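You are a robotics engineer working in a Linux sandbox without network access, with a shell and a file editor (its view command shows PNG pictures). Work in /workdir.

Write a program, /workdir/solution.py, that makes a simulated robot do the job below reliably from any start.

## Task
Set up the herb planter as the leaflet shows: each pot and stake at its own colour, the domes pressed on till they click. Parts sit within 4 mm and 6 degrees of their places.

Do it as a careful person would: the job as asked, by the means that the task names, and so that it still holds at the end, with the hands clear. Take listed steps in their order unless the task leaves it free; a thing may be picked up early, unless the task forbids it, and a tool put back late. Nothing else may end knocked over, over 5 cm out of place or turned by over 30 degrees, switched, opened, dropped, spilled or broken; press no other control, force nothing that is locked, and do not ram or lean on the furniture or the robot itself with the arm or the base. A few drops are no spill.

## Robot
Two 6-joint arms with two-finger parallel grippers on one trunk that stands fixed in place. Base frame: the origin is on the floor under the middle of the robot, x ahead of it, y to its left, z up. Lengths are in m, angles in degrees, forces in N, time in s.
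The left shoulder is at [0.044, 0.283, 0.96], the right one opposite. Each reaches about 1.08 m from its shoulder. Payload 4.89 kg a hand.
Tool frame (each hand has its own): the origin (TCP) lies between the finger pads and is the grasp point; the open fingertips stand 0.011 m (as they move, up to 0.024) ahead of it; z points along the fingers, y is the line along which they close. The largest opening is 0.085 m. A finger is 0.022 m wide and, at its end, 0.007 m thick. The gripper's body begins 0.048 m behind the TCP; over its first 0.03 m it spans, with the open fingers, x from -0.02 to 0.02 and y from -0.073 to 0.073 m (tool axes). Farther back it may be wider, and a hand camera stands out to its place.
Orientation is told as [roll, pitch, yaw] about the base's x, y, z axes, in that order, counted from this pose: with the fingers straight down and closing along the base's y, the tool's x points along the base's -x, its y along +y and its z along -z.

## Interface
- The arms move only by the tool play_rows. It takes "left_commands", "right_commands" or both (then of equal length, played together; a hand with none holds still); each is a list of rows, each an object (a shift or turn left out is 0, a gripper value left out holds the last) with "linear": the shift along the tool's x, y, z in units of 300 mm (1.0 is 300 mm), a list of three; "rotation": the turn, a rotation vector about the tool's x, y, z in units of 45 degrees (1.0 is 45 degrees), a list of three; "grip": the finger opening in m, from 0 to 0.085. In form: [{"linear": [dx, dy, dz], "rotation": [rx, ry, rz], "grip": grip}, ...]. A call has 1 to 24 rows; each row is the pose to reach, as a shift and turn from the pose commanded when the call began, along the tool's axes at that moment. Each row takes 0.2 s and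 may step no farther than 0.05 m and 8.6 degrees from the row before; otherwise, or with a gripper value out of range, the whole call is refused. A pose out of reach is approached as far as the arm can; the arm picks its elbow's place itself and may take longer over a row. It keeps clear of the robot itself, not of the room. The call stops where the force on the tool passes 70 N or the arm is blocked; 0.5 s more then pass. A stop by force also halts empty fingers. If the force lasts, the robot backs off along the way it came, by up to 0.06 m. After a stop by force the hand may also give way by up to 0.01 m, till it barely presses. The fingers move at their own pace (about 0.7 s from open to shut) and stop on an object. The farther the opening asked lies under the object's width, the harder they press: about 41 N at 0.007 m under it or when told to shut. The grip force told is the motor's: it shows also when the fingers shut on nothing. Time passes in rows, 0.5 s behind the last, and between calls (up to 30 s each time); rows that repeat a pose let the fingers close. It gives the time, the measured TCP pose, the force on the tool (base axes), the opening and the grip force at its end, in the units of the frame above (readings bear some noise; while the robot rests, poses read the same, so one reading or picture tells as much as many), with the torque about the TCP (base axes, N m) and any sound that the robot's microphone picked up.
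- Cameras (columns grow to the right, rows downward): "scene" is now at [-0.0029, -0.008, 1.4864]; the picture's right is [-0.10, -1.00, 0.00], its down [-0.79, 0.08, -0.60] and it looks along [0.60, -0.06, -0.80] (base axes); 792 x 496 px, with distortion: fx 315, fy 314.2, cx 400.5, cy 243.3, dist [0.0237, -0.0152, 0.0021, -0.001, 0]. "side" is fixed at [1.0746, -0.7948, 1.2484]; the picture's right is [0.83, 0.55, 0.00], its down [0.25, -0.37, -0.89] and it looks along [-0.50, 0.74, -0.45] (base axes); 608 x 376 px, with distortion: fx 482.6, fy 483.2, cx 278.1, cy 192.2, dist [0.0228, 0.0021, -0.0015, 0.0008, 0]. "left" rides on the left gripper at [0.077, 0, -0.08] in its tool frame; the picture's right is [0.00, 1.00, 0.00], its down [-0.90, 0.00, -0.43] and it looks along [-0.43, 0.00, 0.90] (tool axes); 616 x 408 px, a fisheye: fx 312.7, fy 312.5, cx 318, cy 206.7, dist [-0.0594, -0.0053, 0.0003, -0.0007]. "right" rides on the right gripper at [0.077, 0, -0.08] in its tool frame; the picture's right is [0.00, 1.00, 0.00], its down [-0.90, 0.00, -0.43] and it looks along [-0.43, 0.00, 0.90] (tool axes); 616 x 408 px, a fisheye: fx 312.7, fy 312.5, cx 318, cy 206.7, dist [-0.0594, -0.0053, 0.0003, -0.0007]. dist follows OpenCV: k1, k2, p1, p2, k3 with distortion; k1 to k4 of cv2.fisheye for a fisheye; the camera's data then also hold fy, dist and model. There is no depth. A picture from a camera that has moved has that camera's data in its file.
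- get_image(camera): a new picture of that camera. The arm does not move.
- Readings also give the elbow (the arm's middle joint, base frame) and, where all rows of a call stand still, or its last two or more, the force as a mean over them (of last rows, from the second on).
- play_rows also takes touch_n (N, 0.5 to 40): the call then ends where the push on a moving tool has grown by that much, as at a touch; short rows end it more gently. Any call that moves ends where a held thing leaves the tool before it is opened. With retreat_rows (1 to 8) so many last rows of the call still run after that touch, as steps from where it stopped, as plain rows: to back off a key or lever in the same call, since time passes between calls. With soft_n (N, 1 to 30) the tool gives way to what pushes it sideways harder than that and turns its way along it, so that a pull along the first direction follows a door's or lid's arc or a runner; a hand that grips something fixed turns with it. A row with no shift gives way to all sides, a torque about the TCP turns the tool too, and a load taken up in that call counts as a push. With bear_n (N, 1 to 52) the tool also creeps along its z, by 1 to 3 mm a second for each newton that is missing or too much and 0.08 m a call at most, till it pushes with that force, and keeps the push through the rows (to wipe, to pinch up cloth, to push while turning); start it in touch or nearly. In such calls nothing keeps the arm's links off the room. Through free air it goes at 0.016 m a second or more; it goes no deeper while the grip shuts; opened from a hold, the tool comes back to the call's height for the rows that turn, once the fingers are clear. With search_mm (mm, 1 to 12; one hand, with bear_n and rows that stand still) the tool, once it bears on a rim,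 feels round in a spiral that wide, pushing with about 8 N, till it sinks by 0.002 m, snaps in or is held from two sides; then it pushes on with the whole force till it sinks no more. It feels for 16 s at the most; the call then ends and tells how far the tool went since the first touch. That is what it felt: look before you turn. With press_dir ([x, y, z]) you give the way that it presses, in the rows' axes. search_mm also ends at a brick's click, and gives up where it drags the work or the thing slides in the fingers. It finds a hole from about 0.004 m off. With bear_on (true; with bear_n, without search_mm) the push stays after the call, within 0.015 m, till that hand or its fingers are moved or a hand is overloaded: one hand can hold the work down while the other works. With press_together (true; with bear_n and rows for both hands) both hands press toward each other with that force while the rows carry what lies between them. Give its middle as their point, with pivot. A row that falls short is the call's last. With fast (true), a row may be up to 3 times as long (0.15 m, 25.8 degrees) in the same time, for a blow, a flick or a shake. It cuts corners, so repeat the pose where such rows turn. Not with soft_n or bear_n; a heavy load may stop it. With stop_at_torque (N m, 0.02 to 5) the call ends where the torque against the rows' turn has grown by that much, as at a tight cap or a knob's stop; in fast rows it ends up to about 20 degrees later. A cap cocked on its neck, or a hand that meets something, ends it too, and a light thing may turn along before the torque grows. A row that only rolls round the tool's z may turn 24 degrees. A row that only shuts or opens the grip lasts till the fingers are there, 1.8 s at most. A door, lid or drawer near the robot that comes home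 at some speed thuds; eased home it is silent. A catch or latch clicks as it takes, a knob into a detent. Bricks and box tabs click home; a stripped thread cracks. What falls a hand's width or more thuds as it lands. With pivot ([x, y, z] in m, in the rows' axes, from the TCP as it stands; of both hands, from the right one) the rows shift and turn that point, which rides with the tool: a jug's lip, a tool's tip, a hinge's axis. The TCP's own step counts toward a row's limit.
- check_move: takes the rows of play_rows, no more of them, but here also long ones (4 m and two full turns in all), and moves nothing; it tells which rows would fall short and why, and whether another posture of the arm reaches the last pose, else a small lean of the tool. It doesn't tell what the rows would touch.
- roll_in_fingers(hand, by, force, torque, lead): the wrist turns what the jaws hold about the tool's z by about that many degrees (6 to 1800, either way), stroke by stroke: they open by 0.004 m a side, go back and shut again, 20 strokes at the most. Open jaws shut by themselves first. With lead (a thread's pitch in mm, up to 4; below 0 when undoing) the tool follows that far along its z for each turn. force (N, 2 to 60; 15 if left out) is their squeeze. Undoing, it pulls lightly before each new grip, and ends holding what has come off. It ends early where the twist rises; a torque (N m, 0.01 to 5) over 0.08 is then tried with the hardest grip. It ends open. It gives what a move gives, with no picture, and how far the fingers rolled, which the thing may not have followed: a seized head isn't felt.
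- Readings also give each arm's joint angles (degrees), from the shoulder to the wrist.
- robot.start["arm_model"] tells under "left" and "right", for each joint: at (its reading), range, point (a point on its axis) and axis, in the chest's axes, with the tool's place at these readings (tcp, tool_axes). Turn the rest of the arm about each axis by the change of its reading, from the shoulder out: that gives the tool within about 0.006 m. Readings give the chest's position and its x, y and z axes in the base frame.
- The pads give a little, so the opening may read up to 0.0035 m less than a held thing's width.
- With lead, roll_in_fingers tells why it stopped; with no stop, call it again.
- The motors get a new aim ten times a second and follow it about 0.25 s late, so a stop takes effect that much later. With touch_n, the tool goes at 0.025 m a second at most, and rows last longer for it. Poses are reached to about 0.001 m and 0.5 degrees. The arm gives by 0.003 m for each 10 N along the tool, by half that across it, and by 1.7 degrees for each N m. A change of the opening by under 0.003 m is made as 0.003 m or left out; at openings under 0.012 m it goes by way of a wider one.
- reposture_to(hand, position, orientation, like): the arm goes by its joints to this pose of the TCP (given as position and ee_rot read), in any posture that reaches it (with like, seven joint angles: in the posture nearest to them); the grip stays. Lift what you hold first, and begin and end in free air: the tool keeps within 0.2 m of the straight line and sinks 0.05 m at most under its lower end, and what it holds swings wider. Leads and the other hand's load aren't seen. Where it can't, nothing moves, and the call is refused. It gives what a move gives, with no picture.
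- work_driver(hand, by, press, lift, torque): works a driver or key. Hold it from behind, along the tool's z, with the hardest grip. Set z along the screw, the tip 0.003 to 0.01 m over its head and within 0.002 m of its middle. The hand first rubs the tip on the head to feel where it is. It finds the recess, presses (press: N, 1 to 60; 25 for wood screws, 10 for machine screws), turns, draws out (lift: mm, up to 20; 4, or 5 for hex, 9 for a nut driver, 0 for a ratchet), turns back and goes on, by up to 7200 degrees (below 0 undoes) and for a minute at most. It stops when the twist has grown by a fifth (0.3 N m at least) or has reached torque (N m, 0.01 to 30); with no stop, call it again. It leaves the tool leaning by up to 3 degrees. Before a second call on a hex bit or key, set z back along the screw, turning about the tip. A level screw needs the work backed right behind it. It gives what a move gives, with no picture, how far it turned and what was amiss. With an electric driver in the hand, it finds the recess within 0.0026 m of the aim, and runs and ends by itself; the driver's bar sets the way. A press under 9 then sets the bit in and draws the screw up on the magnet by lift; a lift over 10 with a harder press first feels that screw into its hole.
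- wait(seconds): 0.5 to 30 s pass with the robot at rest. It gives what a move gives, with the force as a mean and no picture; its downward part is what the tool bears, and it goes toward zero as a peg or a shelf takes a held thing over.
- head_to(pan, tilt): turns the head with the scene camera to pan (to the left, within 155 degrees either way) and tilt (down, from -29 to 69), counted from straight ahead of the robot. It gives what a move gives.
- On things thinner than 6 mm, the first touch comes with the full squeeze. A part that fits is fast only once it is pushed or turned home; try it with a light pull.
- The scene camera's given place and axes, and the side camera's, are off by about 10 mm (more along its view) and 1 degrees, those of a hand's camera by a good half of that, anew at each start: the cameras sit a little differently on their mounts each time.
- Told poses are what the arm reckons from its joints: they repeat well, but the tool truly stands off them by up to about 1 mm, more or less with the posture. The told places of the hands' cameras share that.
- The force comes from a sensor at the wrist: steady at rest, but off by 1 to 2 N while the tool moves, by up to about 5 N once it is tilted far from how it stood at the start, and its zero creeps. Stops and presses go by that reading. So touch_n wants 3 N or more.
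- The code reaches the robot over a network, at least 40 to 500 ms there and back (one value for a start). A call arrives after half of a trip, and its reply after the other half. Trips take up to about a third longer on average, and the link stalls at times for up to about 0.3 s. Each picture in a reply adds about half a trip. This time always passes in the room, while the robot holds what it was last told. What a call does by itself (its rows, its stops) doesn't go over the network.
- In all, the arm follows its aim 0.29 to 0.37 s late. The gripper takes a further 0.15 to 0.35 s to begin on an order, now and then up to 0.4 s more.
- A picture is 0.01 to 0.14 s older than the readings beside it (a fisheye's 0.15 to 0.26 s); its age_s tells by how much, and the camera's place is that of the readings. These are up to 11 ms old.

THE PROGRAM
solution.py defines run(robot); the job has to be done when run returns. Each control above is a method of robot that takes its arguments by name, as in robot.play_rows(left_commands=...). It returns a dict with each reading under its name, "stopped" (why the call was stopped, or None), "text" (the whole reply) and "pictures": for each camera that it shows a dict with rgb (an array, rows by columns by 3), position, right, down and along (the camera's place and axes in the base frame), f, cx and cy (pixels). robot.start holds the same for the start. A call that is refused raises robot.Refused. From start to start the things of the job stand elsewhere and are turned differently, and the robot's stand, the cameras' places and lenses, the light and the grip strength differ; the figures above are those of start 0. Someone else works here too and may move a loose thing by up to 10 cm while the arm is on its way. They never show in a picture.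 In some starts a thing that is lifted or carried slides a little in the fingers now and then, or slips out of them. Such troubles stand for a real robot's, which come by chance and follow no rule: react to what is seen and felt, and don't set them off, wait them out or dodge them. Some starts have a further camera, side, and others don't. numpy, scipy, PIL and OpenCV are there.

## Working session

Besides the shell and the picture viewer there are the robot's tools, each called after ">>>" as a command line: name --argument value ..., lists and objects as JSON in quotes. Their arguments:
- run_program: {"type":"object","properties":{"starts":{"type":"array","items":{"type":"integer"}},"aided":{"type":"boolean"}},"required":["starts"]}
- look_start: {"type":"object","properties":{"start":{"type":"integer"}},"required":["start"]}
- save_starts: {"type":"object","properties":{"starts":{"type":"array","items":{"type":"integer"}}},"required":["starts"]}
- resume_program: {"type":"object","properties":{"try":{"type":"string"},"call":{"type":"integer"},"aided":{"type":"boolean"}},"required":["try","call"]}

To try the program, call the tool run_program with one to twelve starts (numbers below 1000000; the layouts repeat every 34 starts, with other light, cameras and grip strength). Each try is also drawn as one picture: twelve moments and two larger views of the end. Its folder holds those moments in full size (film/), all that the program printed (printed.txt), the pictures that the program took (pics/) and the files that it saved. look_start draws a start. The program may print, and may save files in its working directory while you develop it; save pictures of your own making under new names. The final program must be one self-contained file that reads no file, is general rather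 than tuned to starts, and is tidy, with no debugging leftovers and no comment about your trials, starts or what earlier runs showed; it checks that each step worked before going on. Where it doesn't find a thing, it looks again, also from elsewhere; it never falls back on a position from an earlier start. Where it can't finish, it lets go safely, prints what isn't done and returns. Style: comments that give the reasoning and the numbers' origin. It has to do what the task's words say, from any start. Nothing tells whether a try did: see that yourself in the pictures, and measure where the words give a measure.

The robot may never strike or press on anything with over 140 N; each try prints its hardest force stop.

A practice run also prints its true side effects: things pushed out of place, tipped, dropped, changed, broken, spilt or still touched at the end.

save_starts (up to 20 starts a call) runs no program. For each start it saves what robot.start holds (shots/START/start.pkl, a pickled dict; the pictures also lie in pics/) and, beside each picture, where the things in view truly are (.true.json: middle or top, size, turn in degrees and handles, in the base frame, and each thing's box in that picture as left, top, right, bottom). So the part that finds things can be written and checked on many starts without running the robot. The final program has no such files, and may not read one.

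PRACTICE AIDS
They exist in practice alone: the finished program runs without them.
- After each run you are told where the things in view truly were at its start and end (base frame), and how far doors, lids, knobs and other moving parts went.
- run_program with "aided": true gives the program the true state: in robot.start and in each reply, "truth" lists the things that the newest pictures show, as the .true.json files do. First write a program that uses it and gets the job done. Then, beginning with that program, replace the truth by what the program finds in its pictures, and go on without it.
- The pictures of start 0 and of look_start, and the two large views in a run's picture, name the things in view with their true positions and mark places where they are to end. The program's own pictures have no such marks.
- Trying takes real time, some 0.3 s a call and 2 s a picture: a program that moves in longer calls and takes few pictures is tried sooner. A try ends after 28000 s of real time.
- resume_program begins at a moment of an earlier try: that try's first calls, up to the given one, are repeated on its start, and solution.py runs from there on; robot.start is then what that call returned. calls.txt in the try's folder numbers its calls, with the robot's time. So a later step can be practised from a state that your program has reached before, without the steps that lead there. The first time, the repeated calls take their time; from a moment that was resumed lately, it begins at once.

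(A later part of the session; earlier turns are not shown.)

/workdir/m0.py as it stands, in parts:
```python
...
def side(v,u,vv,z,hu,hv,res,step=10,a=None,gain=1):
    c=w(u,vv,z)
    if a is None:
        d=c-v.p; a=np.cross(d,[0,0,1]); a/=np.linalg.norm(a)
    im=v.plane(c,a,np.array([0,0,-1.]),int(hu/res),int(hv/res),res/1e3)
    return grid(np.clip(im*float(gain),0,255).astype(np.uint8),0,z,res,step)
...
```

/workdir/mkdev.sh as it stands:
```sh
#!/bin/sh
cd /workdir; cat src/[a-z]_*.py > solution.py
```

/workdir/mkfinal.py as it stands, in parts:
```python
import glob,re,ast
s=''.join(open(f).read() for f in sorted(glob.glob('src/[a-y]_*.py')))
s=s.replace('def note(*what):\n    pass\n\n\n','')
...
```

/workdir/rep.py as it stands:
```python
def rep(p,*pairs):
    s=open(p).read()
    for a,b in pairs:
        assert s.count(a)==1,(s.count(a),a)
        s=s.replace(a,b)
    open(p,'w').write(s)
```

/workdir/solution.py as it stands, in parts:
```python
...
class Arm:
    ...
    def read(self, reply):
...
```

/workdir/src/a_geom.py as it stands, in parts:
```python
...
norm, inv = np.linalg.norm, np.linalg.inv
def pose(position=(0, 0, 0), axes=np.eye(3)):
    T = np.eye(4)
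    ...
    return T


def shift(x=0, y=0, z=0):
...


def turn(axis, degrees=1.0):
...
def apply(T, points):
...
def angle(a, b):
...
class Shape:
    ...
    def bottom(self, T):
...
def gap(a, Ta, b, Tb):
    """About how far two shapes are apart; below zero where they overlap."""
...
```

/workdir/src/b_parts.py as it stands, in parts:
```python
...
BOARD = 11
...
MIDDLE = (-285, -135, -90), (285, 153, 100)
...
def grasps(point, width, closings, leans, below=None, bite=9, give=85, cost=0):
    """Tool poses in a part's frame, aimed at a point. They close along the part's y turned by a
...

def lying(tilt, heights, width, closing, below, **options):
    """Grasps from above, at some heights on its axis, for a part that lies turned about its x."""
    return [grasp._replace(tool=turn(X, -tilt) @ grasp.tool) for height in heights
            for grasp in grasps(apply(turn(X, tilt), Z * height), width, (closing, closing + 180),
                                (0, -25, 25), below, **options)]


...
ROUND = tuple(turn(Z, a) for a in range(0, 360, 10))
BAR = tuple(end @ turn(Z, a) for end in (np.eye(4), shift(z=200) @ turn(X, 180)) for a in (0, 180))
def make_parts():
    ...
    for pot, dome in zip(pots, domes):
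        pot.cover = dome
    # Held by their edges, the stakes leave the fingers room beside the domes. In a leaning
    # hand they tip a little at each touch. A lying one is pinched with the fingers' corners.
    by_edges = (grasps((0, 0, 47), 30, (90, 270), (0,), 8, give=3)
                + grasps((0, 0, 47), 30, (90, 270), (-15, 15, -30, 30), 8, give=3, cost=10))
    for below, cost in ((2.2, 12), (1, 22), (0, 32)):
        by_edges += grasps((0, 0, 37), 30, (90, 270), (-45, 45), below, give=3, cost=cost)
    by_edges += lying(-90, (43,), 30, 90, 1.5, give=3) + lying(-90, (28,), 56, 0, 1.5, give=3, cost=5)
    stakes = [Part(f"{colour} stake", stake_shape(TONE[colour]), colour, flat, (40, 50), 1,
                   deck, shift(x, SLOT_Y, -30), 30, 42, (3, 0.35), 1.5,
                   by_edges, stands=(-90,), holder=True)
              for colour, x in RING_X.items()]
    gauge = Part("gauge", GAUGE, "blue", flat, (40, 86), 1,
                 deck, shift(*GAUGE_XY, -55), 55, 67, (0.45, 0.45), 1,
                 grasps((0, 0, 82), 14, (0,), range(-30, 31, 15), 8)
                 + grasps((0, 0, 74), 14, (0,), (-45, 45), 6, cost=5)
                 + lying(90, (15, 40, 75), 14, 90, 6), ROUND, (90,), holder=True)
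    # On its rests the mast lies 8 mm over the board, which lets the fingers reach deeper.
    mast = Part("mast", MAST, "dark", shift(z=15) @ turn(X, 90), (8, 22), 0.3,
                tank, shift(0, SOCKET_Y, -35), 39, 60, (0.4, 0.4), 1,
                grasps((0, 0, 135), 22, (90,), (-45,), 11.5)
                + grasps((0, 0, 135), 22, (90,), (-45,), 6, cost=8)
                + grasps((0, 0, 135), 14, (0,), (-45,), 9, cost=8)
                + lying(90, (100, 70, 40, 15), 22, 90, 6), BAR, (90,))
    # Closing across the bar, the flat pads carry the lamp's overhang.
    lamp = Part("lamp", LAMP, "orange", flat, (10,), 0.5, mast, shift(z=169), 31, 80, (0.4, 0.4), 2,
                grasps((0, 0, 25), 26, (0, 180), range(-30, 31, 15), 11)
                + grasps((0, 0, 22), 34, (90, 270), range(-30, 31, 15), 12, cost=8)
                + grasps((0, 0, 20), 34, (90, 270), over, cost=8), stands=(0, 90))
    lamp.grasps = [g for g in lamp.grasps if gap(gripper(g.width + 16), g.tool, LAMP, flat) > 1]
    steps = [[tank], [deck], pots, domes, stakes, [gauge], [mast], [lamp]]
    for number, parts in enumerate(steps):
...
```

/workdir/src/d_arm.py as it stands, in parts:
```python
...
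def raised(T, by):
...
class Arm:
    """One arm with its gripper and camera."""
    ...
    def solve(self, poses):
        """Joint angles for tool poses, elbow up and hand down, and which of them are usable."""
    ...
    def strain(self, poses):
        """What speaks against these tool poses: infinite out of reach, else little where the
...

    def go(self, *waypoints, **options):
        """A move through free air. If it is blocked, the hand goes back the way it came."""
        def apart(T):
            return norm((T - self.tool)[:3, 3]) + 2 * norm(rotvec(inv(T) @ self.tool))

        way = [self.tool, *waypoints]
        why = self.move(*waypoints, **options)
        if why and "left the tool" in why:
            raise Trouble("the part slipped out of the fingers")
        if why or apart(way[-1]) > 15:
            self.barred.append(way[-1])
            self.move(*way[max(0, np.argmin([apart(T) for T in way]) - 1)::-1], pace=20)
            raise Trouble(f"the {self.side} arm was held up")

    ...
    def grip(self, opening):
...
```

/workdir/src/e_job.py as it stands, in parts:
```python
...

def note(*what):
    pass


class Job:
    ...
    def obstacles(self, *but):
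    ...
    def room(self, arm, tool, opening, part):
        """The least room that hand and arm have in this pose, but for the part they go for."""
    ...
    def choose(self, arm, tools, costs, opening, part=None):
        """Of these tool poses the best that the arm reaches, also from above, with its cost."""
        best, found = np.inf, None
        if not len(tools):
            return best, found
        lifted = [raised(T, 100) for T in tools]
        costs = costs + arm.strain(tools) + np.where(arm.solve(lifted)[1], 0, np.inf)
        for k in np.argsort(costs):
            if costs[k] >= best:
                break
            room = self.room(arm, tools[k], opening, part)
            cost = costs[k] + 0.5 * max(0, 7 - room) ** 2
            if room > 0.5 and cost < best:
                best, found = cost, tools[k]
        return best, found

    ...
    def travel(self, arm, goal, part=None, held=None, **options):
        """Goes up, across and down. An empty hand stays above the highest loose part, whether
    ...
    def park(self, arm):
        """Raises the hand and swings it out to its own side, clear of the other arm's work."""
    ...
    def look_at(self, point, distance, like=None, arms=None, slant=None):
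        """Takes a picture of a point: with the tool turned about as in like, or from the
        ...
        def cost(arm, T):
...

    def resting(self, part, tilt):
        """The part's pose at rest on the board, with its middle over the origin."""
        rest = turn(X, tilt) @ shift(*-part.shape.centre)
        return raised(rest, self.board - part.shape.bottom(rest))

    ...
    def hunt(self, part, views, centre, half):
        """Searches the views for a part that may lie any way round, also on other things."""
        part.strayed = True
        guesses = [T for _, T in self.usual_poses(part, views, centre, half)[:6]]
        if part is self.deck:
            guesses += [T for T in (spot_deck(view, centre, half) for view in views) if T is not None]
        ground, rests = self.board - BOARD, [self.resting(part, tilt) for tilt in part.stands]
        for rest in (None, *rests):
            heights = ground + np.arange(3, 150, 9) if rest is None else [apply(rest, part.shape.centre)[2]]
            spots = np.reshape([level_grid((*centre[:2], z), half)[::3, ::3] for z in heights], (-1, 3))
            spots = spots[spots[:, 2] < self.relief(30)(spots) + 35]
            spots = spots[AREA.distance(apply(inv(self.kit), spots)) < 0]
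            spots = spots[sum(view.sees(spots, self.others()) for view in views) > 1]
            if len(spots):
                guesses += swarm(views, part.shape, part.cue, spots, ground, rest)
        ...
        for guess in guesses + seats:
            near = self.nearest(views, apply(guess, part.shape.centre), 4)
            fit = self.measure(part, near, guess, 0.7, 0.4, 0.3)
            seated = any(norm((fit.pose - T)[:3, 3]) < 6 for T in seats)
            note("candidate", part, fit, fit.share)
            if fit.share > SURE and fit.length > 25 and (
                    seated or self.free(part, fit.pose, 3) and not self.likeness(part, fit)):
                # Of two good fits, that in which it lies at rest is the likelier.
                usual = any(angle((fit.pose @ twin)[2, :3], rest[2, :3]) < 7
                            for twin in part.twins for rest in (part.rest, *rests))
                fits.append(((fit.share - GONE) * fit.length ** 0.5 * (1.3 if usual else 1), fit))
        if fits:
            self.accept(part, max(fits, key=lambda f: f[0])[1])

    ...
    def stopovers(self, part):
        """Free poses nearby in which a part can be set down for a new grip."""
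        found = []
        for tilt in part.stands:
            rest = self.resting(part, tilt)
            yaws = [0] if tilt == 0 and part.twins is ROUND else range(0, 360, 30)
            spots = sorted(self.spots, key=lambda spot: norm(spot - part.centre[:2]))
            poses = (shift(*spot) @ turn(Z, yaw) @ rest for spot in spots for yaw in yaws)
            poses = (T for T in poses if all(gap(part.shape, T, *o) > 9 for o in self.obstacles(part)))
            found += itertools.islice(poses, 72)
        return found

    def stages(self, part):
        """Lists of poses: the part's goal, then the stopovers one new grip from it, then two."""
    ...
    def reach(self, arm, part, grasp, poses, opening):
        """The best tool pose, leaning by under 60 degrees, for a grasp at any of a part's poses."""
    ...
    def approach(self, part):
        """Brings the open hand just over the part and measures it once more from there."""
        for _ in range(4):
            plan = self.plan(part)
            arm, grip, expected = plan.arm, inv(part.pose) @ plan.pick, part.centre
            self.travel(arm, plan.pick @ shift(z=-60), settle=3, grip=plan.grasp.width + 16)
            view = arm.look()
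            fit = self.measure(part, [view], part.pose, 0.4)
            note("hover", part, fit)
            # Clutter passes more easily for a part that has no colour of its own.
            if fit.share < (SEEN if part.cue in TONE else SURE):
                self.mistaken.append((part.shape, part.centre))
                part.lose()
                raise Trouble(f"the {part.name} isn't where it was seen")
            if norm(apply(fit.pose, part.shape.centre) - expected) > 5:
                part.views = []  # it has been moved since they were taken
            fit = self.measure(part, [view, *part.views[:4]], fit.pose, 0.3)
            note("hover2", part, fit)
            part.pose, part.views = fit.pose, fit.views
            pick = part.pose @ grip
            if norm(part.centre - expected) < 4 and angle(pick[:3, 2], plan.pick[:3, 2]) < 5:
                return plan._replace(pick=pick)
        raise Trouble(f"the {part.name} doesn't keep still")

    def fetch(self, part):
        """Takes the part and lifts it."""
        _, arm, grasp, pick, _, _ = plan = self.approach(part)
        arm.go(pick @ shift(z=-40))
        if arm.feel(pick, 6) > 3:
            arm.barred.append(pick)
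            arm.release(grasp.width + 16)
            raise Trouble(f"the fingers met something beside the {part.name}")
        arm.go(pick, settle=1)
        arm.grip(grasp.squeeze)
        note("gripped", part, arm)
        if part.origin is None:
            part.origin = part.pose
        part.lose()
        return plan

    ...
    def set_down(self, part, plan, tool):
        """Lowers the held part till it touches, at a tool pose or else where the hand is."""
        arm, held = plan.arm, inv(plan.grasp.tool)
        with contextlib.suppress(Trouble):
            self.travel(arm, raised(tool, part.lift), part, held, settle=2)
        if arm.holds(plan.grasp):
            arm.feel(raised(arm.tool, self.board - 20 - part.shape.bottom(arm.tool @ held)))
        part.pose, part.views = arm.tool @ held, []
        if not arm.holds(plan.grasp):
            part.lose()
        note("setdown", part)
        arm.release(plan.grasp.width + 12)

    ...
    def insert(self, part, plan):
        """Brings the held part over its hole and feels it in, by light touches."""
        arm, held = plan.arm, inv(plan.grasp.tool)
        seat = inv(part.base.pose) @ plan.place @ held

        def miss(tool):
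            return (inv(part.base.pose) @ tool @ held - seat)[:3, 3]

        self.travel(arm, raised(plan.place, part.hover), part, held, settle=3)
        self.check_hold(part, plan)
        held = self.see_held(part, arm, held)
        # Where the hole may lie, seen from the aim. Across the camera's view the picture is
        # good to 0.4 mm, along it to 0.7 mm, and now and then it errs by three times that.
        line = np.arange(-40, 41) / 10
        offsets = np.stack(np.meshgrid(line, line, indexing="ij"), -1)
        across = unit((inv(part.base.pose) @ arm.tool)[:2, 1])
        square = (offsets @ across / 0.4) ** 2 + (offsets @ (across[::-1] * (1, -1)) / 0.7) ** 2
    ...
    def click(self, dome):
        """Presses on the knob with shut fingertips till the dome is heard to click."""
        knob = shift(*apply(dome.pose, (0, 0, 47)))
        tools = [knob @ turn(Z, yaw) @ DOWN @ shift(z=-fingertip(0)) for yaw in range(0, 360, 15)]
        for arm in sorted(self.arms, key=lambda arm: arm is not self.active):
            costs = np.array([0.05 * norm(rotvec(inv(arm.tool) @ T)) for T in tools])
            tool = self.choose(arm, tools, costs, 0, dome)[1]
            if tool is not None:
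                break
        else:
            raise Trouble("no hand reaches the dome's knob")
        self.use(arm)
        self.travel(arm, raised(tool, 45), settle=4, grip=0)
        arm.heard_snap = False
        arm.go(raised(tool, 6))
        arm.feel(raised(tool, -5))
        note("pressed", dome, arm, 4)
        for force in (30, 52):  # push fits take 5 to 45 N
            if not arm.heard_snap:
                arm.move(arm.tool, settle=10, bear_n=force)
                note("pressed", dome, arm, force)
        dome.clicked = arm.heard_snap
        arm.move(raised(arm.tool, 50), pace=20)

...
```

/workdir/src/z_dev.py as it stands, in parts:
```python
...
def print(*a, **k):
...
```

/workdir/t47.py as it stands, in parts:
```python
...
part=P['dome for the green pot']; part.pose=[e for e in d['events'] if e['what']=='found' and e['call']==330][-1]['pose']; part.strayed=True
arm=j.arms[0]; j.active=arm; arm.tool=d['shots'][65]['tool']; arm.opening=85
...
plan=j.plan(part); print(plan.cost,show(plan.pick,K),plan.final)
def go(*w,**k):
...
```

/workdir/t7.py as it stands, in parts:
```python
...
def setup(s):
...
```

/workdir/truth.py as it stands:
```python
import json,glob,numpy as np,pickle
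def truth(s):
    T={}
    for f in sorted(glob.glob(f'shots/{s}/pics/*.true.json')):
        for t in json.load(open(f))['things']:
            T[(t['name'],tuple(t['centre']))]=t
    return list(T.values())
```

```bash
cd /workdir && python - <<'E'
from rep import rep
rep('src/e_job.py',('''        """Of these tool poses the best that the arm reaches, also from above, with its cost."""''',
'''        """Of these tool poses the best, with its cost. The arm also has to reach the poses
        through which it comes and goes: straight above, and drawn back along the fingers."""'''),
('''        lifted = [raised(T, 100) for T in tools]
        costs = costs + arm.strain(tools) + np.where(arm.solve(lifted)[1], 0, np.inf)
''','''        passable = arm.solve(raised(tools, 100))[1] & arm.solve(raised(tools @ shift(z=-60), 50))[1]
        costs = costs + arm.strain(tools) + np.where(passable, 0, np.inf)
'''),
('''self.travel(arm, plan.pick @ shift(z=-60), settle=3, grip=plan.grasp.width + 16)''','''self.travel(arm, plan.pick @ shift(z=-60), aim=plan.pick, settle=3, grip=plan.grasp.width + 16)'''),
('''self.travel(arm, raised(tool, part.lift), part, held, settle=2)''','''self.travel(arm, raised(tool, part.lift), part, held, aim=tool, settle=2)'''),
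('''self.travel(arm, raised(plan.place, part.hover), part, held, settle=3)''','''self.travel(arm, raised(plan.place, part.hover), part, held, aim=plan.place, settle=3)'''),
('''self.travel(arm, raised(tool, 45), settle=4, grip=0)''','''self.travel(arm, raised(tool, 45), aim=tool, settle=4, grip=0)'''),
('''        arm.go(pick @ shift(z=-40))''','''        arm.go(pick @ shift(z=-40), aim=pick)'''))
rep('src/d_arm.py',('''    def go(self, *waypoints, **options):
        """A move through free air. If it is blocked, the hand goes back the way it came."""''','''    def go(self, *waypoints, aim=None, **options):
        """A move through free air. If it is blocked, the hand goes back the way it came, and
        its end, or the pose aim that it leads up to, isn't chosen again."""'''),
('''self.barred.append(way[-1])''','''self.barred.append(way[-1] if aim is None else aim)'''))
E
cat t7.py; python t47.py 2>&1 | tail -22
```

```text
from dev import *
import dev
from truth import truth
class R: pass
NAMES = {'green': 'basil', 'yellow': 'dill', 'purple': 'thyme', 'red': 'cress'}
def setup(s):
    r=R(); r.start=pickle.load(open(f'shots/{s}/start.pkl','rb')); J=Job(r); T=truth(s); J.board=751
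    dk=[x for x in T if x['name']=='pot deck'][0]; K=pose(np.multiply(dk['centre'],1e3)*[1,1,0])@turn(Z,dk['yaw'])
    domes=[x for x in T if 'dome' in x['name']]
    for p in J.parts:
        n=p.name.split()
        if n[0]=='tank': p.pose=K@shift(0,132,816); continue
        key = {'deck': 'pot deck', 'gauge': 'water gauge', 'mast': 'lamp mast', 'lamp': 'grow lamp','dome':'x'}.get(n[0]) or NAMES[n[0]] + (' seedling pot' if n[1] == 'pot' else ' stake')
        x=domes.pop() if key=='x' else [x for x in T if x['name']==key][0]
        c=np.array({'pot': (0, 0, 35), 'deck': (0, 0, 4)}.get(n[-1] if n[0] != 'dome' else '', p.shape.centre),float)
        p.pose=pose(np.multiply(x['centre'],1e3))@turn(Z,x['yaw'])@(turn(X,90) if n[0]=='mast' else np.eye(4))@shift(*-c)
    return J,K
if __name__=='__main__':
  import sys
  for s in map(int,sys.argv[1:]):
    J,K=setup(s); out=[]; t=time.time()
    def note(w,p,cost,arm,g,a,b,final): out.append(f"{p.name[:6]}:{arm.side[0]}{cost:.0f}/{angle(a[:3,2],-Z):.0f}")
    Job.plan.__globals__['note']=note; Arm.can=lambda *a:True; Job.park=lambda *a:None
    J.holders=[p.pose for p in J.parts if p.holder]; J.kit=J.tank.pose
    for p in J.parts[1:]:
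        try: J.active=J.plan(p).arm
        except Trouble as e: out.append(str(e).upper())
        p.pose=p.goal
    print(s,f'{time.time()-t:.0f}s',' '.join(out))
[[-170.  170.]
 [ -95.  112.]
 [   2.  164.]
 [ -66.  273.]
 [-170.  170.]
 [-175.  175.]]
19.971435798128624 [227.53  -2.15 788.14] r[-46.81 173.45  -1.1 ] False
[816.55 255.98 911.79] 0.0 [  2.28  42.82  64.69 107.47  90.    68.14] True
[817.6  258.96 895.88] 0.0 [  2.01  43.54  65.89 109.53  89.85  58.95] True
[818.65 261.94 879.96] 0.0 [  1.74  44.33  66.99 111.56  89.71  49.77] True
[819.7  264.92 864.05] 1.0 [  1.47  45.19  67.98 113.55  89.57  40.58] True
[820.75 267.9  855.15] 1.0 [  1.2   45.69  68.52 114.73  89.42  31.39] True
[820.75 267.9  855.15] 1.0 [  1.2   45.69  68.52 114.73  89.42  31.39] True
[820.75 267.9  855.15] 1.0 [  1.2   45.69  68.52 114.73  89.42  31.39] True
[820.75 267.9  848.14] 1.0 [  1.2   46.11  68.86 115.49  89.42  31.39] True
(array([[  1.24,  50.24,  70.88, 121.65,  89.42,  31.44],
       [  1.24,  43.95,  66.48, 110.95,  89.42,  31.44],
       [  1.2 ,  42.88,  65.3 , 108.7 ,  89.42,  31.39]]), array([ True,  True,  True]))
```

```bash
cd /workdir && ls shots | tr '\n' ' '; (python t7.py $(seq 0 16) > /tmp/n1.txt 2>&1 & python t7.py $(seq 17 33) > /tmp/n2.txt 2>&1; wait); cat /tmp/n1.txt /tmp/n2.txt | sed 's/dome f/D/g; s/green /g/g; s/yellow/y/g; s/purple/p/g; s/red ../r/g; s/lamp/L/; s/gauge/G/' | cut -c1-220
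```

```text
0 1 10 11 12 13 14 15 16 17 18 19 2 20 21 22 23 24 25 26 27 28 29 3 30 31 32 33 4 5 6 7 8 9 0 17s deck:r4/0 g:r0/0 y:r1/0 p:r1/0 r:r0/0 D:r0/0 D:r1/0 D:r1/0 D:r1/0 g:r3/0 y:r4/0 p:r4/0 r:r4/0 G:r12/15 mast:r17/45 L:l4/0
1 14s deck:r4/0 g:r0/0 y:r1/0 p:r1/0 r:r0/0 D:r0/0 D:r1/0 D:r1/0 D:r1/0 g:r6/0 y:r4/0 p:l8/0 r:l7/0 G:r15/15 mast:r17/45 L:l9/15
2 11s deck:r4/0 g:r0/0 y:r1/0 p:r1/0 r:r0/0 D:r0/0 D:r2/0 D:r1/0 D:r1/0 g:r3/0 y:r4/0 p:r6/0 r:r4/0 G:r12/15 mast:r17/45 L:l4/0
3 12s deck:r4/0 g:r0/0 y:r1/0 p:r1/0 r:r0/0 D:r0/0 D:r1/0 D:r1/0 D:r1/0 g:r3/0 y:r4/0 p:r6/0 r:r4/0 G:r12/15 mast:r17/45 L:l4/0
4 18s deck:r4/0 g:r1/0 y:r1/0 p:r1/0 r:r0/0 D:r0/0 D:r1/0 D:r1/0 D:r1/0 g:r3/0 y:r4/0 p:r6/0 r:r4/0 G:r12/15 mast:r17/45 L:l13/0
5 17s deck:r4/0 g:r0/0 y:r1/0 p:r1/0 r:r0/0 D:r0/0 D:r1/0 D:r1/0 D:r3/0 g:r3/0 y:r4/0 p:r6/0 r:r4/0 G:r12/15 mast:r17/45 L:l4/0
6 17s deck:r4/0 g:r1/0 y:r1/0 p:r1/0 r:r0/0 D:r0/0 D:r1/0 D:r1/0 D:r1/0 g:r3/0 y:r4/0 p:r6/0 r:r4/0 G:r12/15 mast:r17/45 L:l4/0
7 16s deck:r4/0 g:r0/0 y:r1/0 p:r1/0 r:r0/0 D:r0/0 D:r1/0 D:r1/0 D:r1/0 g:r3/0 y:r4/0 p:r6/0 r:r4/0 G:r12/15 mast:r17/45 L:l4/0
8 14s deck:r4/0 g:r0/0 y:r1/0 p:r1/0 r:r0/0 D:r0/0 D:r1/0 D:r1/0 D:r1/0 g:r3/0 y:r4/0 p:r6/0 r:r4/0 G:r12/15 mast:r17/45 L:l4/0
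9 20s deck:l7/0 g:l6/0 y:l6/0 p:l10/15 r:l3/0 D:l2/0 D:l1/0 D:l6/15 D:l0/0 g:l13/0 y:l13/0 p:l11/0 r:l13/0 G:l10/15 mast:l17/45 L:l16/15
10 15s deck:r4/0 g:r1/0 y:r1/0 p:r1/0 r:r0/0 D:r0/0 D:r1/0 D:r1/0 D:r1/0 g:r3/0 y:r4/0 p:r6/0 r:r4/0 G:r12/15 mast:r17/45 L:l4/0
11 17s deck:r4/0 g:r0/0 y:r1/0 p:r1/0 r:r0/0 D:r0/0 D:r1/0 D:r1/0 D:r1/0 g:r6/0 y:r4/0 p:l8/0 r:l7/0 G:r15/15 mast:r17/45 L:l19/15
12 15s deck:r4/0 g:r0/0 y:r1/0 p:r1/0 r:r0/0 D:r0/0 D:r1/0 D:r1/0 D:r1/0 g:r3/0 y:r4/0 p:r6/0 r:r4/0 G:r12/15 mast:r17/45 L:l4/0
13 15s deck:l6/0 g:l7/0 y:l10/15 p:l13/15 r:l4/0 D:l2/0 D:l1/0 D:l5/15 D:l0/0 g:l12/0 y:l13/0 p:l10/0 r:l12/0 G:l10/15 mast:l17/45 L:l1/0
14 18s deck:r4/0 g:r1/0 y:r1/0 p:r1/0 r:r0/0 D:r0/0 D:r1/0 D:r1/0 D:r1/0 g:r3/0 y:r4/0 p:r6/0 r:r4/0 G:r12/15 mast:r17/45 L:l13/0
15 16s deck:r4/0 g:r0/0 y:r1/0 p:r1/0 r:r0/0 D:r0/0 D:r1/0 D:r1/0 D:r1/0 g:r3/0 y:r4/0 p:r6/0 r:r4/0 G:r12/15 mast:r17/45 L:l4/0
16 17s deck:r4/0 g:r0/0 y:r1/0 p:r1/0 r:r0/0 D:r0/0 D:r1/0 D:r1/0 D:r1/0 g:r3/0 y:r4/0 p:r6/0 r:r4/0 G:r12/15 mast:r17/45 L:l4/0
17 19s deck:r4/0 g:r0/0 y:r1/0 p:r1/0 r:r0/0 D:r0/0 D:r1/0 D:r1/0 D:r1/0 g:r6/0 y:r4/0 p:l8/0 r:l7/0 G:r15/15 mast:r17/45 L:l9/15
18 16s deck:r4/0 g:r0/0 y:r1/0 p:r1/0 r:r0/0 D:r0/0 D:r1/0 D:r1/0 D:r1/0 g:r3/0 y:r4/0 p:r4/0 r:r4/0 G:r12/15 mast:r17/45 L:l4/0
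19 15s deck:r4/0 g:r0/0 y:r1/0 p:r1/0 r:r0/0 D:r0/0 D:r1/0 D:r1/0 D:r1/0 g:r3/0 y:r4/0 p:r6/0 r:r4/0 G:r12/15 mast:r17/45 L:l4/0
20 15s deck:r4/0 g:r0/0 y:r1/0 p:r1/0 r:r0/0 D:r0/0 D:r1/0 D:r1/0 D:r1/0 g:r3/0 y:r4/0 p:r6/0 r:r4/0 G:r12/15 mast:r17/45 L:l4/0
21 15s deck:r4/0 g:r0/0 y:r1/0 p:r1/0 r:r0/0 D:r0/0 D:r1/0 D:r1/0 D:r1/0 g:r3/0 y:r4/0 p:r6/0 r:r4/0 G:r12/15 mast:r17/45 L:l4/0
22 17s deck:r4/0 g:r0/0 y:r1/0 p:r1/0 r:r0/0 D:r0/0 D:r3/0 D:r1/0 D:r1/0 g:l8/0 y:l6/0 p:l5/0 r:l8/0 G:r16/15 mast:r17/45 L:l5/0
23 16s deck:r4/0 g:r0/0 y:r1/0 p:r1/0 r:r0/0 D:r0/0 D:r1/0 D:r1/0 D:r1/0 g:r3/0 y:r4/0 p:r6/0 r:r4/0 G:r12/15 mast:r17/45 L:l4/0
24 15s deck:r4/0 g:r0/0 y:r2/0 p:r1/0 r:r0/0 D:r0/0 D:r1/0 D:r1/0 D:r1/0 g:r3/0 y:r4/0 p:r4/0 r:r4/0 G:r12/15 mast:r17/45 L:l4/0
25 16s deck:r4/0 g:r0/0 y:r1/0 p:r1/0 r:r0/0 D:r0/0 D:r1/0 D:r1/0 D:r1/0 g:r3/0 y:r4/0 p:r6/0 r:r4/0 G:r12/15 mast:r17/45 L:l4/0
26 15s deck:r4/0 g:r0/0 y:r1/0 p:r1/0 r:r0/0 D:r0/0 D:r1/0 D:r1/0 D:r1/0 g:r3/0 y:r4/0 p:r6/0 r:r4/0 G:r12/15 mast:r17/45 L:l14/0
27 19s deck:r4/0 g:r0/0 y:r1/0 p:r1/0 r:r0/0 D:r0/0 D:r1/0 D:r1/0 D:r1/0 g:r3/0 y:r4/0 p:r6/0 r:r4/0 G:r12/15 mast:r17/45 L:l4/0
28 19s deck:l6/0 g:l6/0 y:l6/0 p:l10/15 r:l4/0 D:l2/0 D:l1/0 D:l2/0 D:l0/0 g:l12/0 y:l13/0 p:l10/0 r:l12/0 G:l10/15 mast:l17/45 L:l1/0
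29 19s deck:r4/0 g:r0/0 y:r1/0 p:r1/0 r:r0/0 D:r0/0 D:r1/0 D:r1/0 D:r1/0 g:r3/0 y:r4/0 p:r6/0 r:r4/0 G:r12/15 mast:r17/45 L:l13/0
30 16s deck:r4/0 g:r0/0 y:r1/0 p:r1/0 r:r0/0 D:r0/0 D:r1/0 D:r1/0 D:r1/0 g:r3/0 y:r4/0 p:r6/0 r:r4/0 G:r12/15 mast:r17/45 L:l4/0
31 16s deck:r4/0 g:r0/0 y:r1/0 p:r1/0 r:r0/0 D:r0/0 D:r7/15 D:r1/0 D:r1/0 g:l8/0 y:l6/0 p:l5/0 r:l8/0 G:r16/15 mast:r17/45 L:l9/15
32 12s deck:r4/0 g:r1/0 y:r1/0 p:r1/0 r:r0/0 D:r0/0 D:r1/0 D:r1/0 D:r1/0 g:r6/0 y:r4/0 p:l8/0 r:l7/0 G:r15/15 mast:r17/45 L:l9/15
33 13s deck:r4/0 g:r0/0 y:r1/0 p:r1/0 r:r0/0 D:r0/0 D:r1/0 D:r1/0 D:r1/0 g:r3/0 y:r4/0 p:r6/0 r:r4/0 G:r12/15 mast:r17/45 L:l4/0
```

```bash
cd /workdir && cat t30.py | head -30; python t30.py 2>&1 | cut -c1-200 | tail -50; cat t34.py | head -40
```

```text
import glob,re
for f in sorted(glob.glob('runs/0[12]*/log.txt')):
    L=[l for l in open(f) if 'candidate' not in l]
    for i,l in enumerate(L):
        if 'left the tool' in l and 'TEXT' in l:
            tr=[x for x in L[i:i+8] if '] trouble' in x]
            name=tr[0].split('trouble')[1].strip() if tr else '?'
            mv=[x for x in L[i:i+14] if 'MOVED' in x]
            print(f[5:-8], l.split(']')[0][1:], name, '|', mv[0].split('MOVED')[1].strip()[-62:] if mv else '', '|', [x for x in L if 'PRINT' in x][-1].split('PRINT')[1].strip()[:22])
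015_start2 127 304s p45 yellow pot |  | Traceback (most recent
017_start0 184 342s p45 red pot | g pot [-223.0   -7.0  786.0] -> [-199.0   43.0  776.0] t76 y34 | not done: ['purple pot
017_start0 902 1316s p138 mast | lamp mast [295.0 230.0 766.0] -> [268.0 225.0 763.0] t87 y7 | not done: ['purple pot
017_start11 206 371s p49 dome for the green pot | pot deck [-66.0 142.0 821.0] -> [-72.0 144.0 821.0] t0 y-3 | not done: ['purple pot
017_start11 875 1211s p136 purple stake | edling pot [-20.0 160.0 836.0] -> [-10.0 156.0 836.0] t36 y-63 | not done: ['purple pot
017_start2 159 340s p36 red pot | dling pot [-212.0  -34.0  786.0] -> [107.0 141.0 866.0] t2 y74 | not done: ['dome for t
018_start5 107 222s p27 green pot |  pot [-216.0  122.0  786.0] -> [-289.0   54.0  776.0] t76 y155 | not done: ['green pot'
023_start15 109 235s p28 green pot | g pot [-222.0  112.0  786.0] -> [-192.0  121.0  788.0] t45 y93 | The planter is set up.
023_start15 176 396s p41 yellow pot | g pot [-290.0  -46.0  786.0] -> [-210.0   50.0  776.0] t76 y25 | The planter is set up.
023_start9 132 275s p32 yellow pot |  pot [-228.0  -36.0  786.0] -> [-171.0   40.0  776.0] t76 y-18 | Not done: red pot, dom
024_start17 124 264s p31 yellow pot | ling pot [-304.0   -7.0  786.0] -> [-45.0 142.0 866.0] t0 y-67 | The planter is set up.
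024_start17 162 354s p39 purple pot |  | The planter is set up.
024_start21 93 194s p25 deck | pot deck [  1.0   1.0 773.0] -> [  0.0 133.0 845.0] t1 y0 | Not done: yellow pot, 
024_start21 147 315s p36 yellow pot | g pot [-304.0   -8.0  786.0] -> [-266.0  -35.0  776.0] t76 y35 | Not done: yellow pot, 
024_start27 288 567s p60 purple stake | hyme stake [-258.0  312.0  779.0] -> [ 47.0 102.0 856.0] t0 y1 | The planter is set up.
024_start9 130 274s p31 yellow pot |  | The planter is set up.
026_start21 110 629s p31 red pot |  | Not done: dome for the
027_start21 387 732s p76 mast | lamp mast [296.0 232.0 766.0] -> [261.0 181.0 758.0] t90 y173 | Not done: mast, lamp
from t31 import *
for run,call in (('027_start21',463),('027_start21',490),('027_start21',560)):
    d,j,P,K,ev=state(run,call); part=P[ev['part']]; part.pose=j.measure(part,d['v'][range(ev['shot']-3,ev['shot']+1)],pose(part.centre[:2].tolist()+[0])@turn(Z,heading(pose(axes=np.c_[np.cross(Z,part.pose[:3,2]),Z,Z])))@j.resting(part,90),.3).pose; print(show(part.pose,K),part.pose[2,:3])
    for _ in range(4):
        t=time.time()
        try: pl=j.plan(part)
        except Trouble as x: print(x); break
        j.active=pl.arm; part.pose=pl.place@inv(pl.grasp.tool)
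        print('  ',pl.arm.side,round(pl.cost,1),pl.grasp.tool[:3,3],'lean',angle(pl.pick[:3,2],-Z).round(),angle(pl.place[:3,2],-Z).round(),'->',show(part.pose,K),pl.final,f'{time.time()-t:.1f}s')
        if pl.final: break
```

```bash
cd /workdir && cat > t48.py <<'E'
# kinematic test of recoveries: random resting poses near a part's way
from t7 import *
import sys
TILTS={'pot':(76,76,76,180),'dome':(90,90,180),'stake':(-90,),'gauge':(90,),'mast':(90,'edge'),'lamp':(0,180,90,-90),'deck':(0,)}
def kind(p): return 'dome' if p.name.startswith('dome') else p.name.split()[-1]
def case(seed,verbose=False):
    rng=np.random.default_rng(seed); s=int(rng.choice([0,0,1,9,13,22,28,rng.integers(34)])); J,K=setup(s)
    Arm.can=lambda *a:True
    J.holders=[p.pose for p in J.parts if p.holder]; J.kit=J.tank.pose
    J.spots=[apply(J.kit,apply(inv(J.kit),p.centre).clip(*MIDDLE))[:2] for p in J.parts[2:] if 0 in p.stands and abs(p.pose[2,3]-J.board)<3]
    k=rng.choice(KINDS); part=rng.choice([p for p in J.parts[1:] if kind(p)==k])
    for p in J.parts[1:]:
        if p is not part and p.step<=part.step: p.pose=p.goal; p.placed=True
    a,b=part.centre,apply(part.goal,part.shape.centre); tilt=TILTS[k][rng.integers(len(TILTS[k]))]
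    for _ in range(500):
        xy=(a+(b-a)*rng.uniform(0,1))[:2]+rng.normal(0,45,2)
        if tilt=='edge': R=turn(Y,90)@shift(*-part.shape.centre); R=raised(R,J.board-part.shape.bottom(R))
        else: R=J.resting(part,tilt)
        T=shift(*xy)@turn(Z,rng.uniform(0,360))@R
        l=apply(inv(J.kit),(*xy,0))
        if l[0]<-340 or l[1]<-190: continue
        if l[0]>340 or l[1]>208: T=raised(T,-BOARD)
        if all(gap(part.shape,T,*o)>0.5 for o in J.obstacles(part)): break
    part.pose=T; part.strayed=True; out=[]; near=min(gap(part.shape,T,*o) for o in J.obstacles(part))
    def go(arm,*w,**k):
        q,u=arm.solve(w)
        if (q[:,2]<3).any(): out.append('STRETCH')
        arm.tool=w[-1]
    Arm.go=go; Arm.look=lambda a:None
    for arm in J.arms: J.park(arm)
    J.look_at(part.centre,270); t=time.time(); ok=False
    for n in range(6):
        try: pl=J.plan(part)
        except Trouble as e: out.append('NOGRASP'); break
        arm=pl.arm; held=inv(pl.grasp.tool)
        J.travel(arm,pl.pick@shift(z=-60),grip=pl.grasp.width+16); arm.opening=pl.grasp.width; part.pose=None
        arm.go(pl.pick,raised(pl.pick,part.lift)); J.travel(arm,raised(pl.place,part.hover if pl.final else part.lift),part,held); arm.go(pl.place,pl.place@shift(z=-60))
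        part.pose=pl.place@held; out.append(f"{arm.side[0]}{pl.cost:.0f}:{angle(part.pose[:3,2],Z):.0f}")
        if pl.final: ok=True; break
        J.look_at(part.centre,270)
    print(seed,'L',s,k,tilt,l[:2].round(),f'near {min(near,99):.0f}',' '.join(out),'' if ok else 'FAIL',f'{time.time()-t:.0f}s',flush=True)
    return J,part,T
KINDS=['pot','pot','dome','dome','stake','stake','gauge','mast','lamp','lamp']
if __name__=='__main__':
    for seed in map(int,sys.argv[1:]): case(seed)
E
export OMP_NUM_THREADS=1 OPENBLAS_NUM_THREADS=1; (timeout 560 python t48.py $(seq 0 59) > /tmp/n1.txt 2>&1 & timeout 560 python t48.py $(seq 60 119) > /tmp/n2.txt 2>&1; wait); cat /tmp/n1.txt /tmp/n2.txt | sort -k4,4 -k5,5
```

```text
10 L 26 dome 180 [ 195. -178.] near 99 r32:90 r16:0  22s
18 L 9 dome 180 [ 431. -127.] near 99 l36:90 l20:0  20s
20 L 1 dome 180 [225. -89.] near 99 r32:90 r16:0  34s
60 L 1 dome 180 [ 229. -126.] near 99 r32:90 r16:0  29s
74 L 6 dome 180 [126. -90.] near 15 r32:90 r16:0  36s
75 L 0 dome 180 [ -9. -80.] near 4 r34:90 r14:0  28s
19 L 9 dome 90 [ 245. -112.] near 99 r17:90 l17:0  32s
21 L 28 dome 90 [ 306. -180.] near 99 l17:0  1s
66 L 32 dome 90 [246. -78.] near 99 r15:0  1s
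70 L 9 dome 90 [ 206. -137.] near 99 l19:90 r36:0  28s
8 L 1 dome 90 [ 65. -78.] near 4 r27:90 r18:0  25s
14 L 28 gauge 90 [183.  37.] near 8 l24:90 l24:0  21s
22 L 1 gauge 90 [205.  13.] near 2 r9:90 r21:0  20s
69 L 13 gauge 90 [107. -89.] near 15 l14:90 l28:0  29s
7 L 22 gauge 90 [246. -10.] near 9 r26:0  5s
72 L 28 gauge 90 [96.  1.] near 2 NOGRASP FAIL 58s
12 L 1 lamp -90 [ 28. 190.] near 20 NOGRASP FAIL 46s
13 L 28 lamp -90 [  3. 116.] near 6 NOGRASP FAIL 26s
63 L 13 lamp -90 [  9. 165.] near 49 NOGRASP FAIL 31s
16 L 13 lamp 180 [40. 99.] near 2 NOGRASP FAIL 26s
9 L 28 lamp 180 [ 30. 134.] near 6 NOGRASP FAIL 28s
4 L 24 lamp 90 [ 49. 121.] near 15 NOGRASP FAIL 30s
64 L 17 lamp 90 [ 32. 107.] near 6 NOGRASP FAIL 23s
11 L 0 mast 90 [249. 120.] near 45 r6:90 r24:0  18s
73 L 9 mast 90 [235. 175.] near 13 l6:90 l28:0  15s
1 L 13 mast edge [194. 136.] near 6 NOGRASP FAIL 20s
15 L 22 mast edge [285. 117.] near 47 NOGRASP FAIL 68s
61 L 1 mast edge [197. 166.] near 19 NOGRASP FAIL 67s
17 L 28 pot 76 [-262.  -47.] near 99 l27:76 l19:0 l6:0  17s
2 L 1 pot 76 [-260.  -33.] near 99 l26:0 l0:0  4s
3 L 0 pot 76 [-336.   38.] near 99 l18:0 l0:0  4s
5 L 28 pot 76 [ -84. -124.] near 99 l26:0 l5:0  4s
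0 L 22 stake -90 [-77.   1.] near 27 NOGRASP FAIL 51s
6 L 13 stake -90 [-187.   56.] near 10 l32:90 l38:0  22s
62 L 13 stake -90 [-196.   16.] near 21 l15:90 l39:0  34s
65 L 0 stake -90 [-100.  225.] near 3 NOGRASP FAIL 56s
67 L 9 stake -90 [-199.  111.] near 99 l14:90 l37:0  16s
68 L 9 stake -90 [-198.    1.] near 13 l14:90 r42:0  23s
71 L 1 stake -90 [ 0. -3.] near 27 NOGRASP FAIL 56s
76 L 28 stake -90 [-170.   76.] near 11 l14:90 l37:0  18s
```

```bash
cd /workdir && awk '/slipped out/{c=3} c&&c--' runs/030_start114/log.txt runs/030_start116/log.txt | cut -c1-170; python - <<'E'
from rep import rep
rep('src/e_job.py',('''    def resting(self, part, tilt):
        """The part's pose at rest on the board, with its middle over the origin."""
        rest = turn(X, tilt) @ shift(*-part.shape.centre)
''','''    def resting(self, part, attitude):
        """The part's pose on the board, turned as in attitude, with its middle over the origin."""
        rest = pose(axes=attitude[:3, :3]) @ shift(*-part.shape.centre)
'''),
('''[self.resting(part, tilt) for tilt in part.stands]''','''[self.resting(part, turn(X, tilt)) for tilt in part.stands]'''),
('''        """Free poses nearby in which a part can be set down for a new grip."""
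        found = []
        for tilt in part.stands:
            rest = self.resting(part, tilt)
            yaws = [0] if tilt == 0 and part.twins is ROUND else range(0, 360, 30)
''','''        """Free poses nearby in which a part can be set down for a new grip: in one of its
        known ways, or the way up in which it lies now."""
        found, attitudes = [], [turn(X, tilt) for tilt in part.stands]
        if not at_rest(part, part.pose, attitudes):
            attitudes.append(part.pose)
        for attitude in attitudes:
            rest = self.resting(part, attitude)
            yaws = [0] if abs(rest[2, 2]) > 0.99 and part.twins is ROUND else range(0, 360, 30)
'''),
('''                usual = any(angle((fit.pose @ twin)[2, :3], rest[2, :3]) < 7
                            for twin in part.twins for rest in (part.rest, *rests))
''','''                usual = at_rest(part, fit.pose, (part.rest, *rests))
'''),
('''def note(*what):''','''def at_rest(part, T, attitudes):
    """Whether a part in pose T has the same side up as in one of the attitudes."""
    return any(angle((T @ twin)[2, :3], rest[2, :3]) < 7 for twin in part.twins for rest in attitudes)


def note(*what):'''))
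rep('t48.py',("R=J.resting(part,tilt)","R=J.resting(part,turn(X,tilt))"),("'lamp':(0,180,90,-90)","'lamp':(0,160,160,90)"),("        if l[0]<-340 or l[1]<-190: continue\n","        if l[0]<-340 or l[1]<-190: continue\n        if abs(l[0])<159 and abs(l[1])<50: T=raised(T,66 if k!='deck' else 65)\n"))
E
sed -n 20,54p src/a_geom.py
```

```text
[96 206s p25] PRINT the part slipped out of the fingers
[96 206s p25] trouble deck
[108 228s p29] searching tank 4
[174 357s p38] PRINT the part slipped out of the fingers
[174 357s p38] trouble yellow pot
[177 361s p38] MOVED dill seedling pot [-298.0  -32.0  786.0] -> [-274.0  -17.0  786.0] t0 y136
[215 475s p46] PRINT the part slipped out of the fingers
[215 475s p46] trouble dome for the purple pot
[219 485s p46] MOVED clear dome [391.0 -15.0 763.0] -> [310.0  17.0 774.0] t0 y43

X, Y, Z = np.eye(3)
norm, inv = np.linalg.norm, np.linalg.inv


def pose(position=(0, 0, 0), axes=np.eye(3)):
    T = np.eye(4)
    T[:3, :3], T[:3, 3] = axes, position
    return T


def shift(x=0, y=0, z=0):
    return pose((x, y, z))


def turn(axis, degrees=1.0):
    return pose(axes=Rotation.from_rotvec(np.multiply(axis, degrees), degrees=True).as_matrix())


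def step(six):
    """A small move, given as a shift and a rotation vector."""
    return pose(six[:3]) @ turn(six[3:])


def rotvec(T):
    return Rotation.from_matrix(T[:3, :3]).as_rotvec(degrees=True)


def apply(T, points):
    return np.asarray(points, float) @ T[:3, :3].T + T[:3, 3]


def unit(v):
    return v / (norm(v, axis=-1, keepdims=True) + 1e-12)
```

```bash
cd /workdir && python - <<'E'
from rep import rep
rep('src/b_parts.py',('''def lying(tilt, heights, width, closing, below, **options):
    """Grasps from above, at some heights on its axis, for a part that lies turned about its x."""
    return [grasp._replace(tool=turn(X, -tilt) @ grasp.tool) for height in heights
            for grasp in grasps(apply(turn(X, tilt), Z * height), width, (closing, closing + 180),''',
'''def lying(attitude, heights, width, closing, below, **options):
    """Grasps from above, at some heights on its axis, for a part that lies turned like that."""
    return [grasp._replace(tool=inv(attitude) @ grasp.tool) for height in heights
            for grasp in grasps(apply(attitude, Z * height), width, (closing, closing + 180),'''),
('''    by_edges += lying(-90, (43,), 30, 90, 1.5, give=3) + lying(-90, (28,), 56, 0, 1.5, give=3, cost=5)
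''','''    by_edges += lying(turn(X, -90), (43,), 30, 90, 1.5, give=3)
    by_edges += lying(turn(X, -90), (28,), 56, 0, 1.5, give=3, cost=5)
'''),
('''lying(90, (15, 40, 75), 14, 90, 6)''','''lying(turn(X, 90), (15, 40, 75), 14, 90, 6)'''),
('''                + lying(90, (100, 70, 40, 15), 22, 90, 6), BAR, (90,))''','''                + lying(turn(X, 90), (100, 70, 40, 15), 22, 90, 6)
                + lying(turn(Y, 90), (100, 40), 14, 0, 8), BAR, (90,))'''))
E
export OMP_NUM_THREADS=1 OPENBLAS_NUM_THREADS=1; (timeout 560 python t48.py 1 15 61 12 13 63 16 > /tmp/n1.txt 2>&1 & timeout 560 python t48.py 9 4 64 0 65 71 72 > /tmp/n2.txt 2>&1; wait); cat /tmp/n1.txt /tmp/n2.txt | sort -k4,4 -k5,5
```

```text
72 L 28 gauge 90 [216.  15.] near 8 l8:90 l37:0  23s
16 L 13 lamp 160 [-16. 172.] near 18 NOGRASP FAIL 39s
4 L 24 lamp 160 [-12. 174.] near 13 NOGRASP FAIL 59s
64 L 17 lamp 160 [ 32. 107.] near 6 NOGRASP FAIL 18s
9 L 28 lamp 160 [ 25. 134.] near 8 l51:160 l41:90 l30:0  62s
12 L 1 lamp 90 [-14. 138.] near 19 NOGRASP FAIL 37s
13 L 28 lamp 90 [  3. 116.] near 14 NOGRASP FAIL 40s
63 L 13 lamp 90 [  9. 165.] near 42 NOGRASP FAIL 28s
1 L 13 mast edge [194. 136.] near 6 l2:90 l30:0  9s
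15 L 22 mast edge [285. 117.] near 47 NOGRASP FAIL 54s
61 L 1 mast edge [197. 166.] near 19 NOGRASP FAIL 95s
0 L 22 stake -90 [ -9. -93.] near 99 r16:90 l44:0  16s
65 L 0 stake -90 [-100.  225.] near 3 NOGRASP FAIL 48s
71 L 1 stake -90 [-135.   91.] near 7 l16:90 l37:0  18s
```

```bash
cd /workdir && cat > t49.py <<'E'
from t48 import *
plan=Job.plan
def dbg(j,part):
    L=inv(j.kit)@part.pose; print(part.name,L[:3,3],'x',L[:3,0],'z',L[:3,2])
    for g in part.grasps:
        tools=np.array([part.pose@t@g.tool for t in part.twins]); lean=angle(tools[:,:3,2],-Z); tools=tools[lean<60]
        if len(tools): print('  ',g.tool[:3,3].round(),g.tool[:3,2].round(1),g.width,'strain',[arm.strain(tools).round() for arm in j.arms],'room',[round(j.room(j.arms[0],T,g.width+16,part)) for T in tools],'goal',[round(j.reach(arm,part,g,[part.goal],g.width+7)[0],0) for arm in j.arms])
    print('stopovers',len(j.stopovers(part)),[len(s) for s in j.stages(part)])
    raise SystemExit
Job.plan=dbg
for s in sys.argv[1:]:
    try: case(int(s))
    except SystemExit: pass
E
export OMP_NUM_THREADS=1 OPENBLAS_NUM_THREADS=1; (python t49.py 15 16 > /tmp/n1.txt 2>&1 & python t49.py 63 64 > /tmp/n2.txt 2>&1; wait); cat /tmp/n1.txt /tmp/n2.txt | sed 's/np.float64//g; s/array//g'
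```

```text
mast [347.27  38.26 -54.  ] x [-0.  0. -1.] z [-0.62  0.78  0.  ]
   [-16.   0. 151.] [ 0.7  0.  -0.7] 14 strain [([inf, inf]), ([inf, inf])] room [-30, 6] goal [(3.0), (5.0)]
   [-16.   0. 100.] [ 1.  0. -0.] 14 strain [([inf, inf]), ([inf, inf])] room [7, 7] goal [inf, inf]
   [-16.  -0. 100.] [ 1.  0. -0.] 14 strain [([inf, inf]), ([inf, inf])] room [7, 7] goal [inf, inf]
   [-19.   0.  91.] [0.9 0.  0.4] 14 strain [([inf, inf]), ([inf, inf])] room [-37, 7] goal [inf, inf]
   [-19.  -0. 109.] [ 0.9  0.  -0.4] 14 strain [([inf, inf]), ([inf, inf])] room [7, -37] goal [inf, inf]
   [-19.   0. 109.] [ 0.9  0.  -0.4] 14 strain [([inf, inf]), ([inf, inf])] room [7, -38] goal [inf, inf]
   [-19.   0.  91.] [ 0.9 -0.   0.4] 14 strain [([inf, inf]), ([inf, inf])] room [-38, 7] goal [inf, inf]
   [-16.   0.  40.] [ 1.  0. -0.] 14 strain [([inf, inf]), ([inf, inf])] room [-49, 7] goal [inf, inf]
   [-16.  -0.  40.] [ 1.  0. -0.] 14 strain [([inf, inf]), ([inf, inf])] room [-55, -57] goal [inf, inf]
   [-19.   0.  31.] [0.9 0.  0.4] 14 strain [([inf, inf]), ([inf, inf])] room [7, -17] goal [inf, inf]
   [-19.  -0.  49.] [ 0.9  0.  -0.4] 14 strain [([inf, inf]), ([inf, inf])] room [-64, 7] goal [inf, inf]
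   [-19.   0.  49.] [ 0.9  0.  -0.4] 14 strain [([inf, inf]), ([inf, inf])] room [7, -11] goal [inf, inf]
   [-19.   0.  31.] [ 0.9 -0.   0.4] 14 strain [([inf, inf]), ([inf, inf])] room [7, 7] goal [inf, inf]
stopovers 98 [1, 68, 98]
lamp [-10.33 194.45 -28.17] x [-0.97  0.25  0.  ] z [ 0.08  0.33 -0.94]
   [ 0. 10. 10.] [-0.  -0.7  0.7] 34 strain [([3.]), ([inf])] room [-63] goal [inf, inf]
   [ 0. 10. 10.] [-0.  -0.7  0.7] 34 strain [([1.]), ([inf])] room [-63] goal [inf, inf]
   [0. 0. 6.] [-0. -0.  1.] 34 strain [([3.]), ([inf])] room [-13] goal [inf, inf]
   [-0. -0.  6.] [0. 0. 1.] 34 strain [([1.]), ([inf])] room [-13] goal [inf, inf]
stopovers 133 [1, 72, 107]
lamp [ 10.3  182.45   9.7 ] x [ 1.   -0.07  0.  ] z [-0.07 -1.    0.  ]
   [ 0. 10. 30.] [-0.  -0.7 -0.7] 34 strain [([1.]), ([inf])] room [-60] goal [(3.0), inf]
   [ 0. 10. 30.] [-0.  -0.7 -0.7] 34 strain [([2.]), ([inf])] room [-60] goal [(5.0), inf]
   [ 0. 14. 20.] [-0. -1. -0.] 34 strain [([1.]), ([inf])] room [-7] goal [inf, inf]
   [ 0. 14. 20.] [-0. -1. -0.] 34 strain [([2.]), ([inf])] room [-1] goal [inf, inf]
   [ 0. 10. 10.] [-0.  -0.7  0.7] 34 strain [([1.]), ([inf])] room [-56] goal [inf, inf]
   [ 0. 10. 10.] [-0.  -0.7  0.7] 34 strain [([3.]), ([inf])] room [-56] goal [inf, inf]
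stopovers 96 [1, 72, 92]
lamp [ 39.46  85.28 -28.17] x [0.94 0.33 0.  ] z [ 0.11 -0.32 -0.94]
   [ 0. 10. 10.] [-0.  -0.7  0.7] 34 strain [([2.]), ([1.])] room [-30] goal [inf, inf]
   [ 0. 10. 10.] [-0.  -0.7  0.7] 34 strain [([2.]), ([3.])] room [-30] goal [inf, inf]
   [0. 0. 6.] [-0. -0.  1.] 34 strain [([2.]), ([inf])] room [-22] goal [inf, inf]
   [-0. -0.  6.] [0. 0. 1.] 34 strain [([2.]), ([inf])] room [-22] goal [inf, inf]
stopovers 140 [1, 40, 82]
```

```bash
cd /workdir && python mkfinal.py && ./mkdev.sh && python -c "import ast;ast.parse(open('solution.py').read())" && cp -r src old/src_031
```

```text
unused: ['_', '__init__']
lines 1630 long: []
words: []
```

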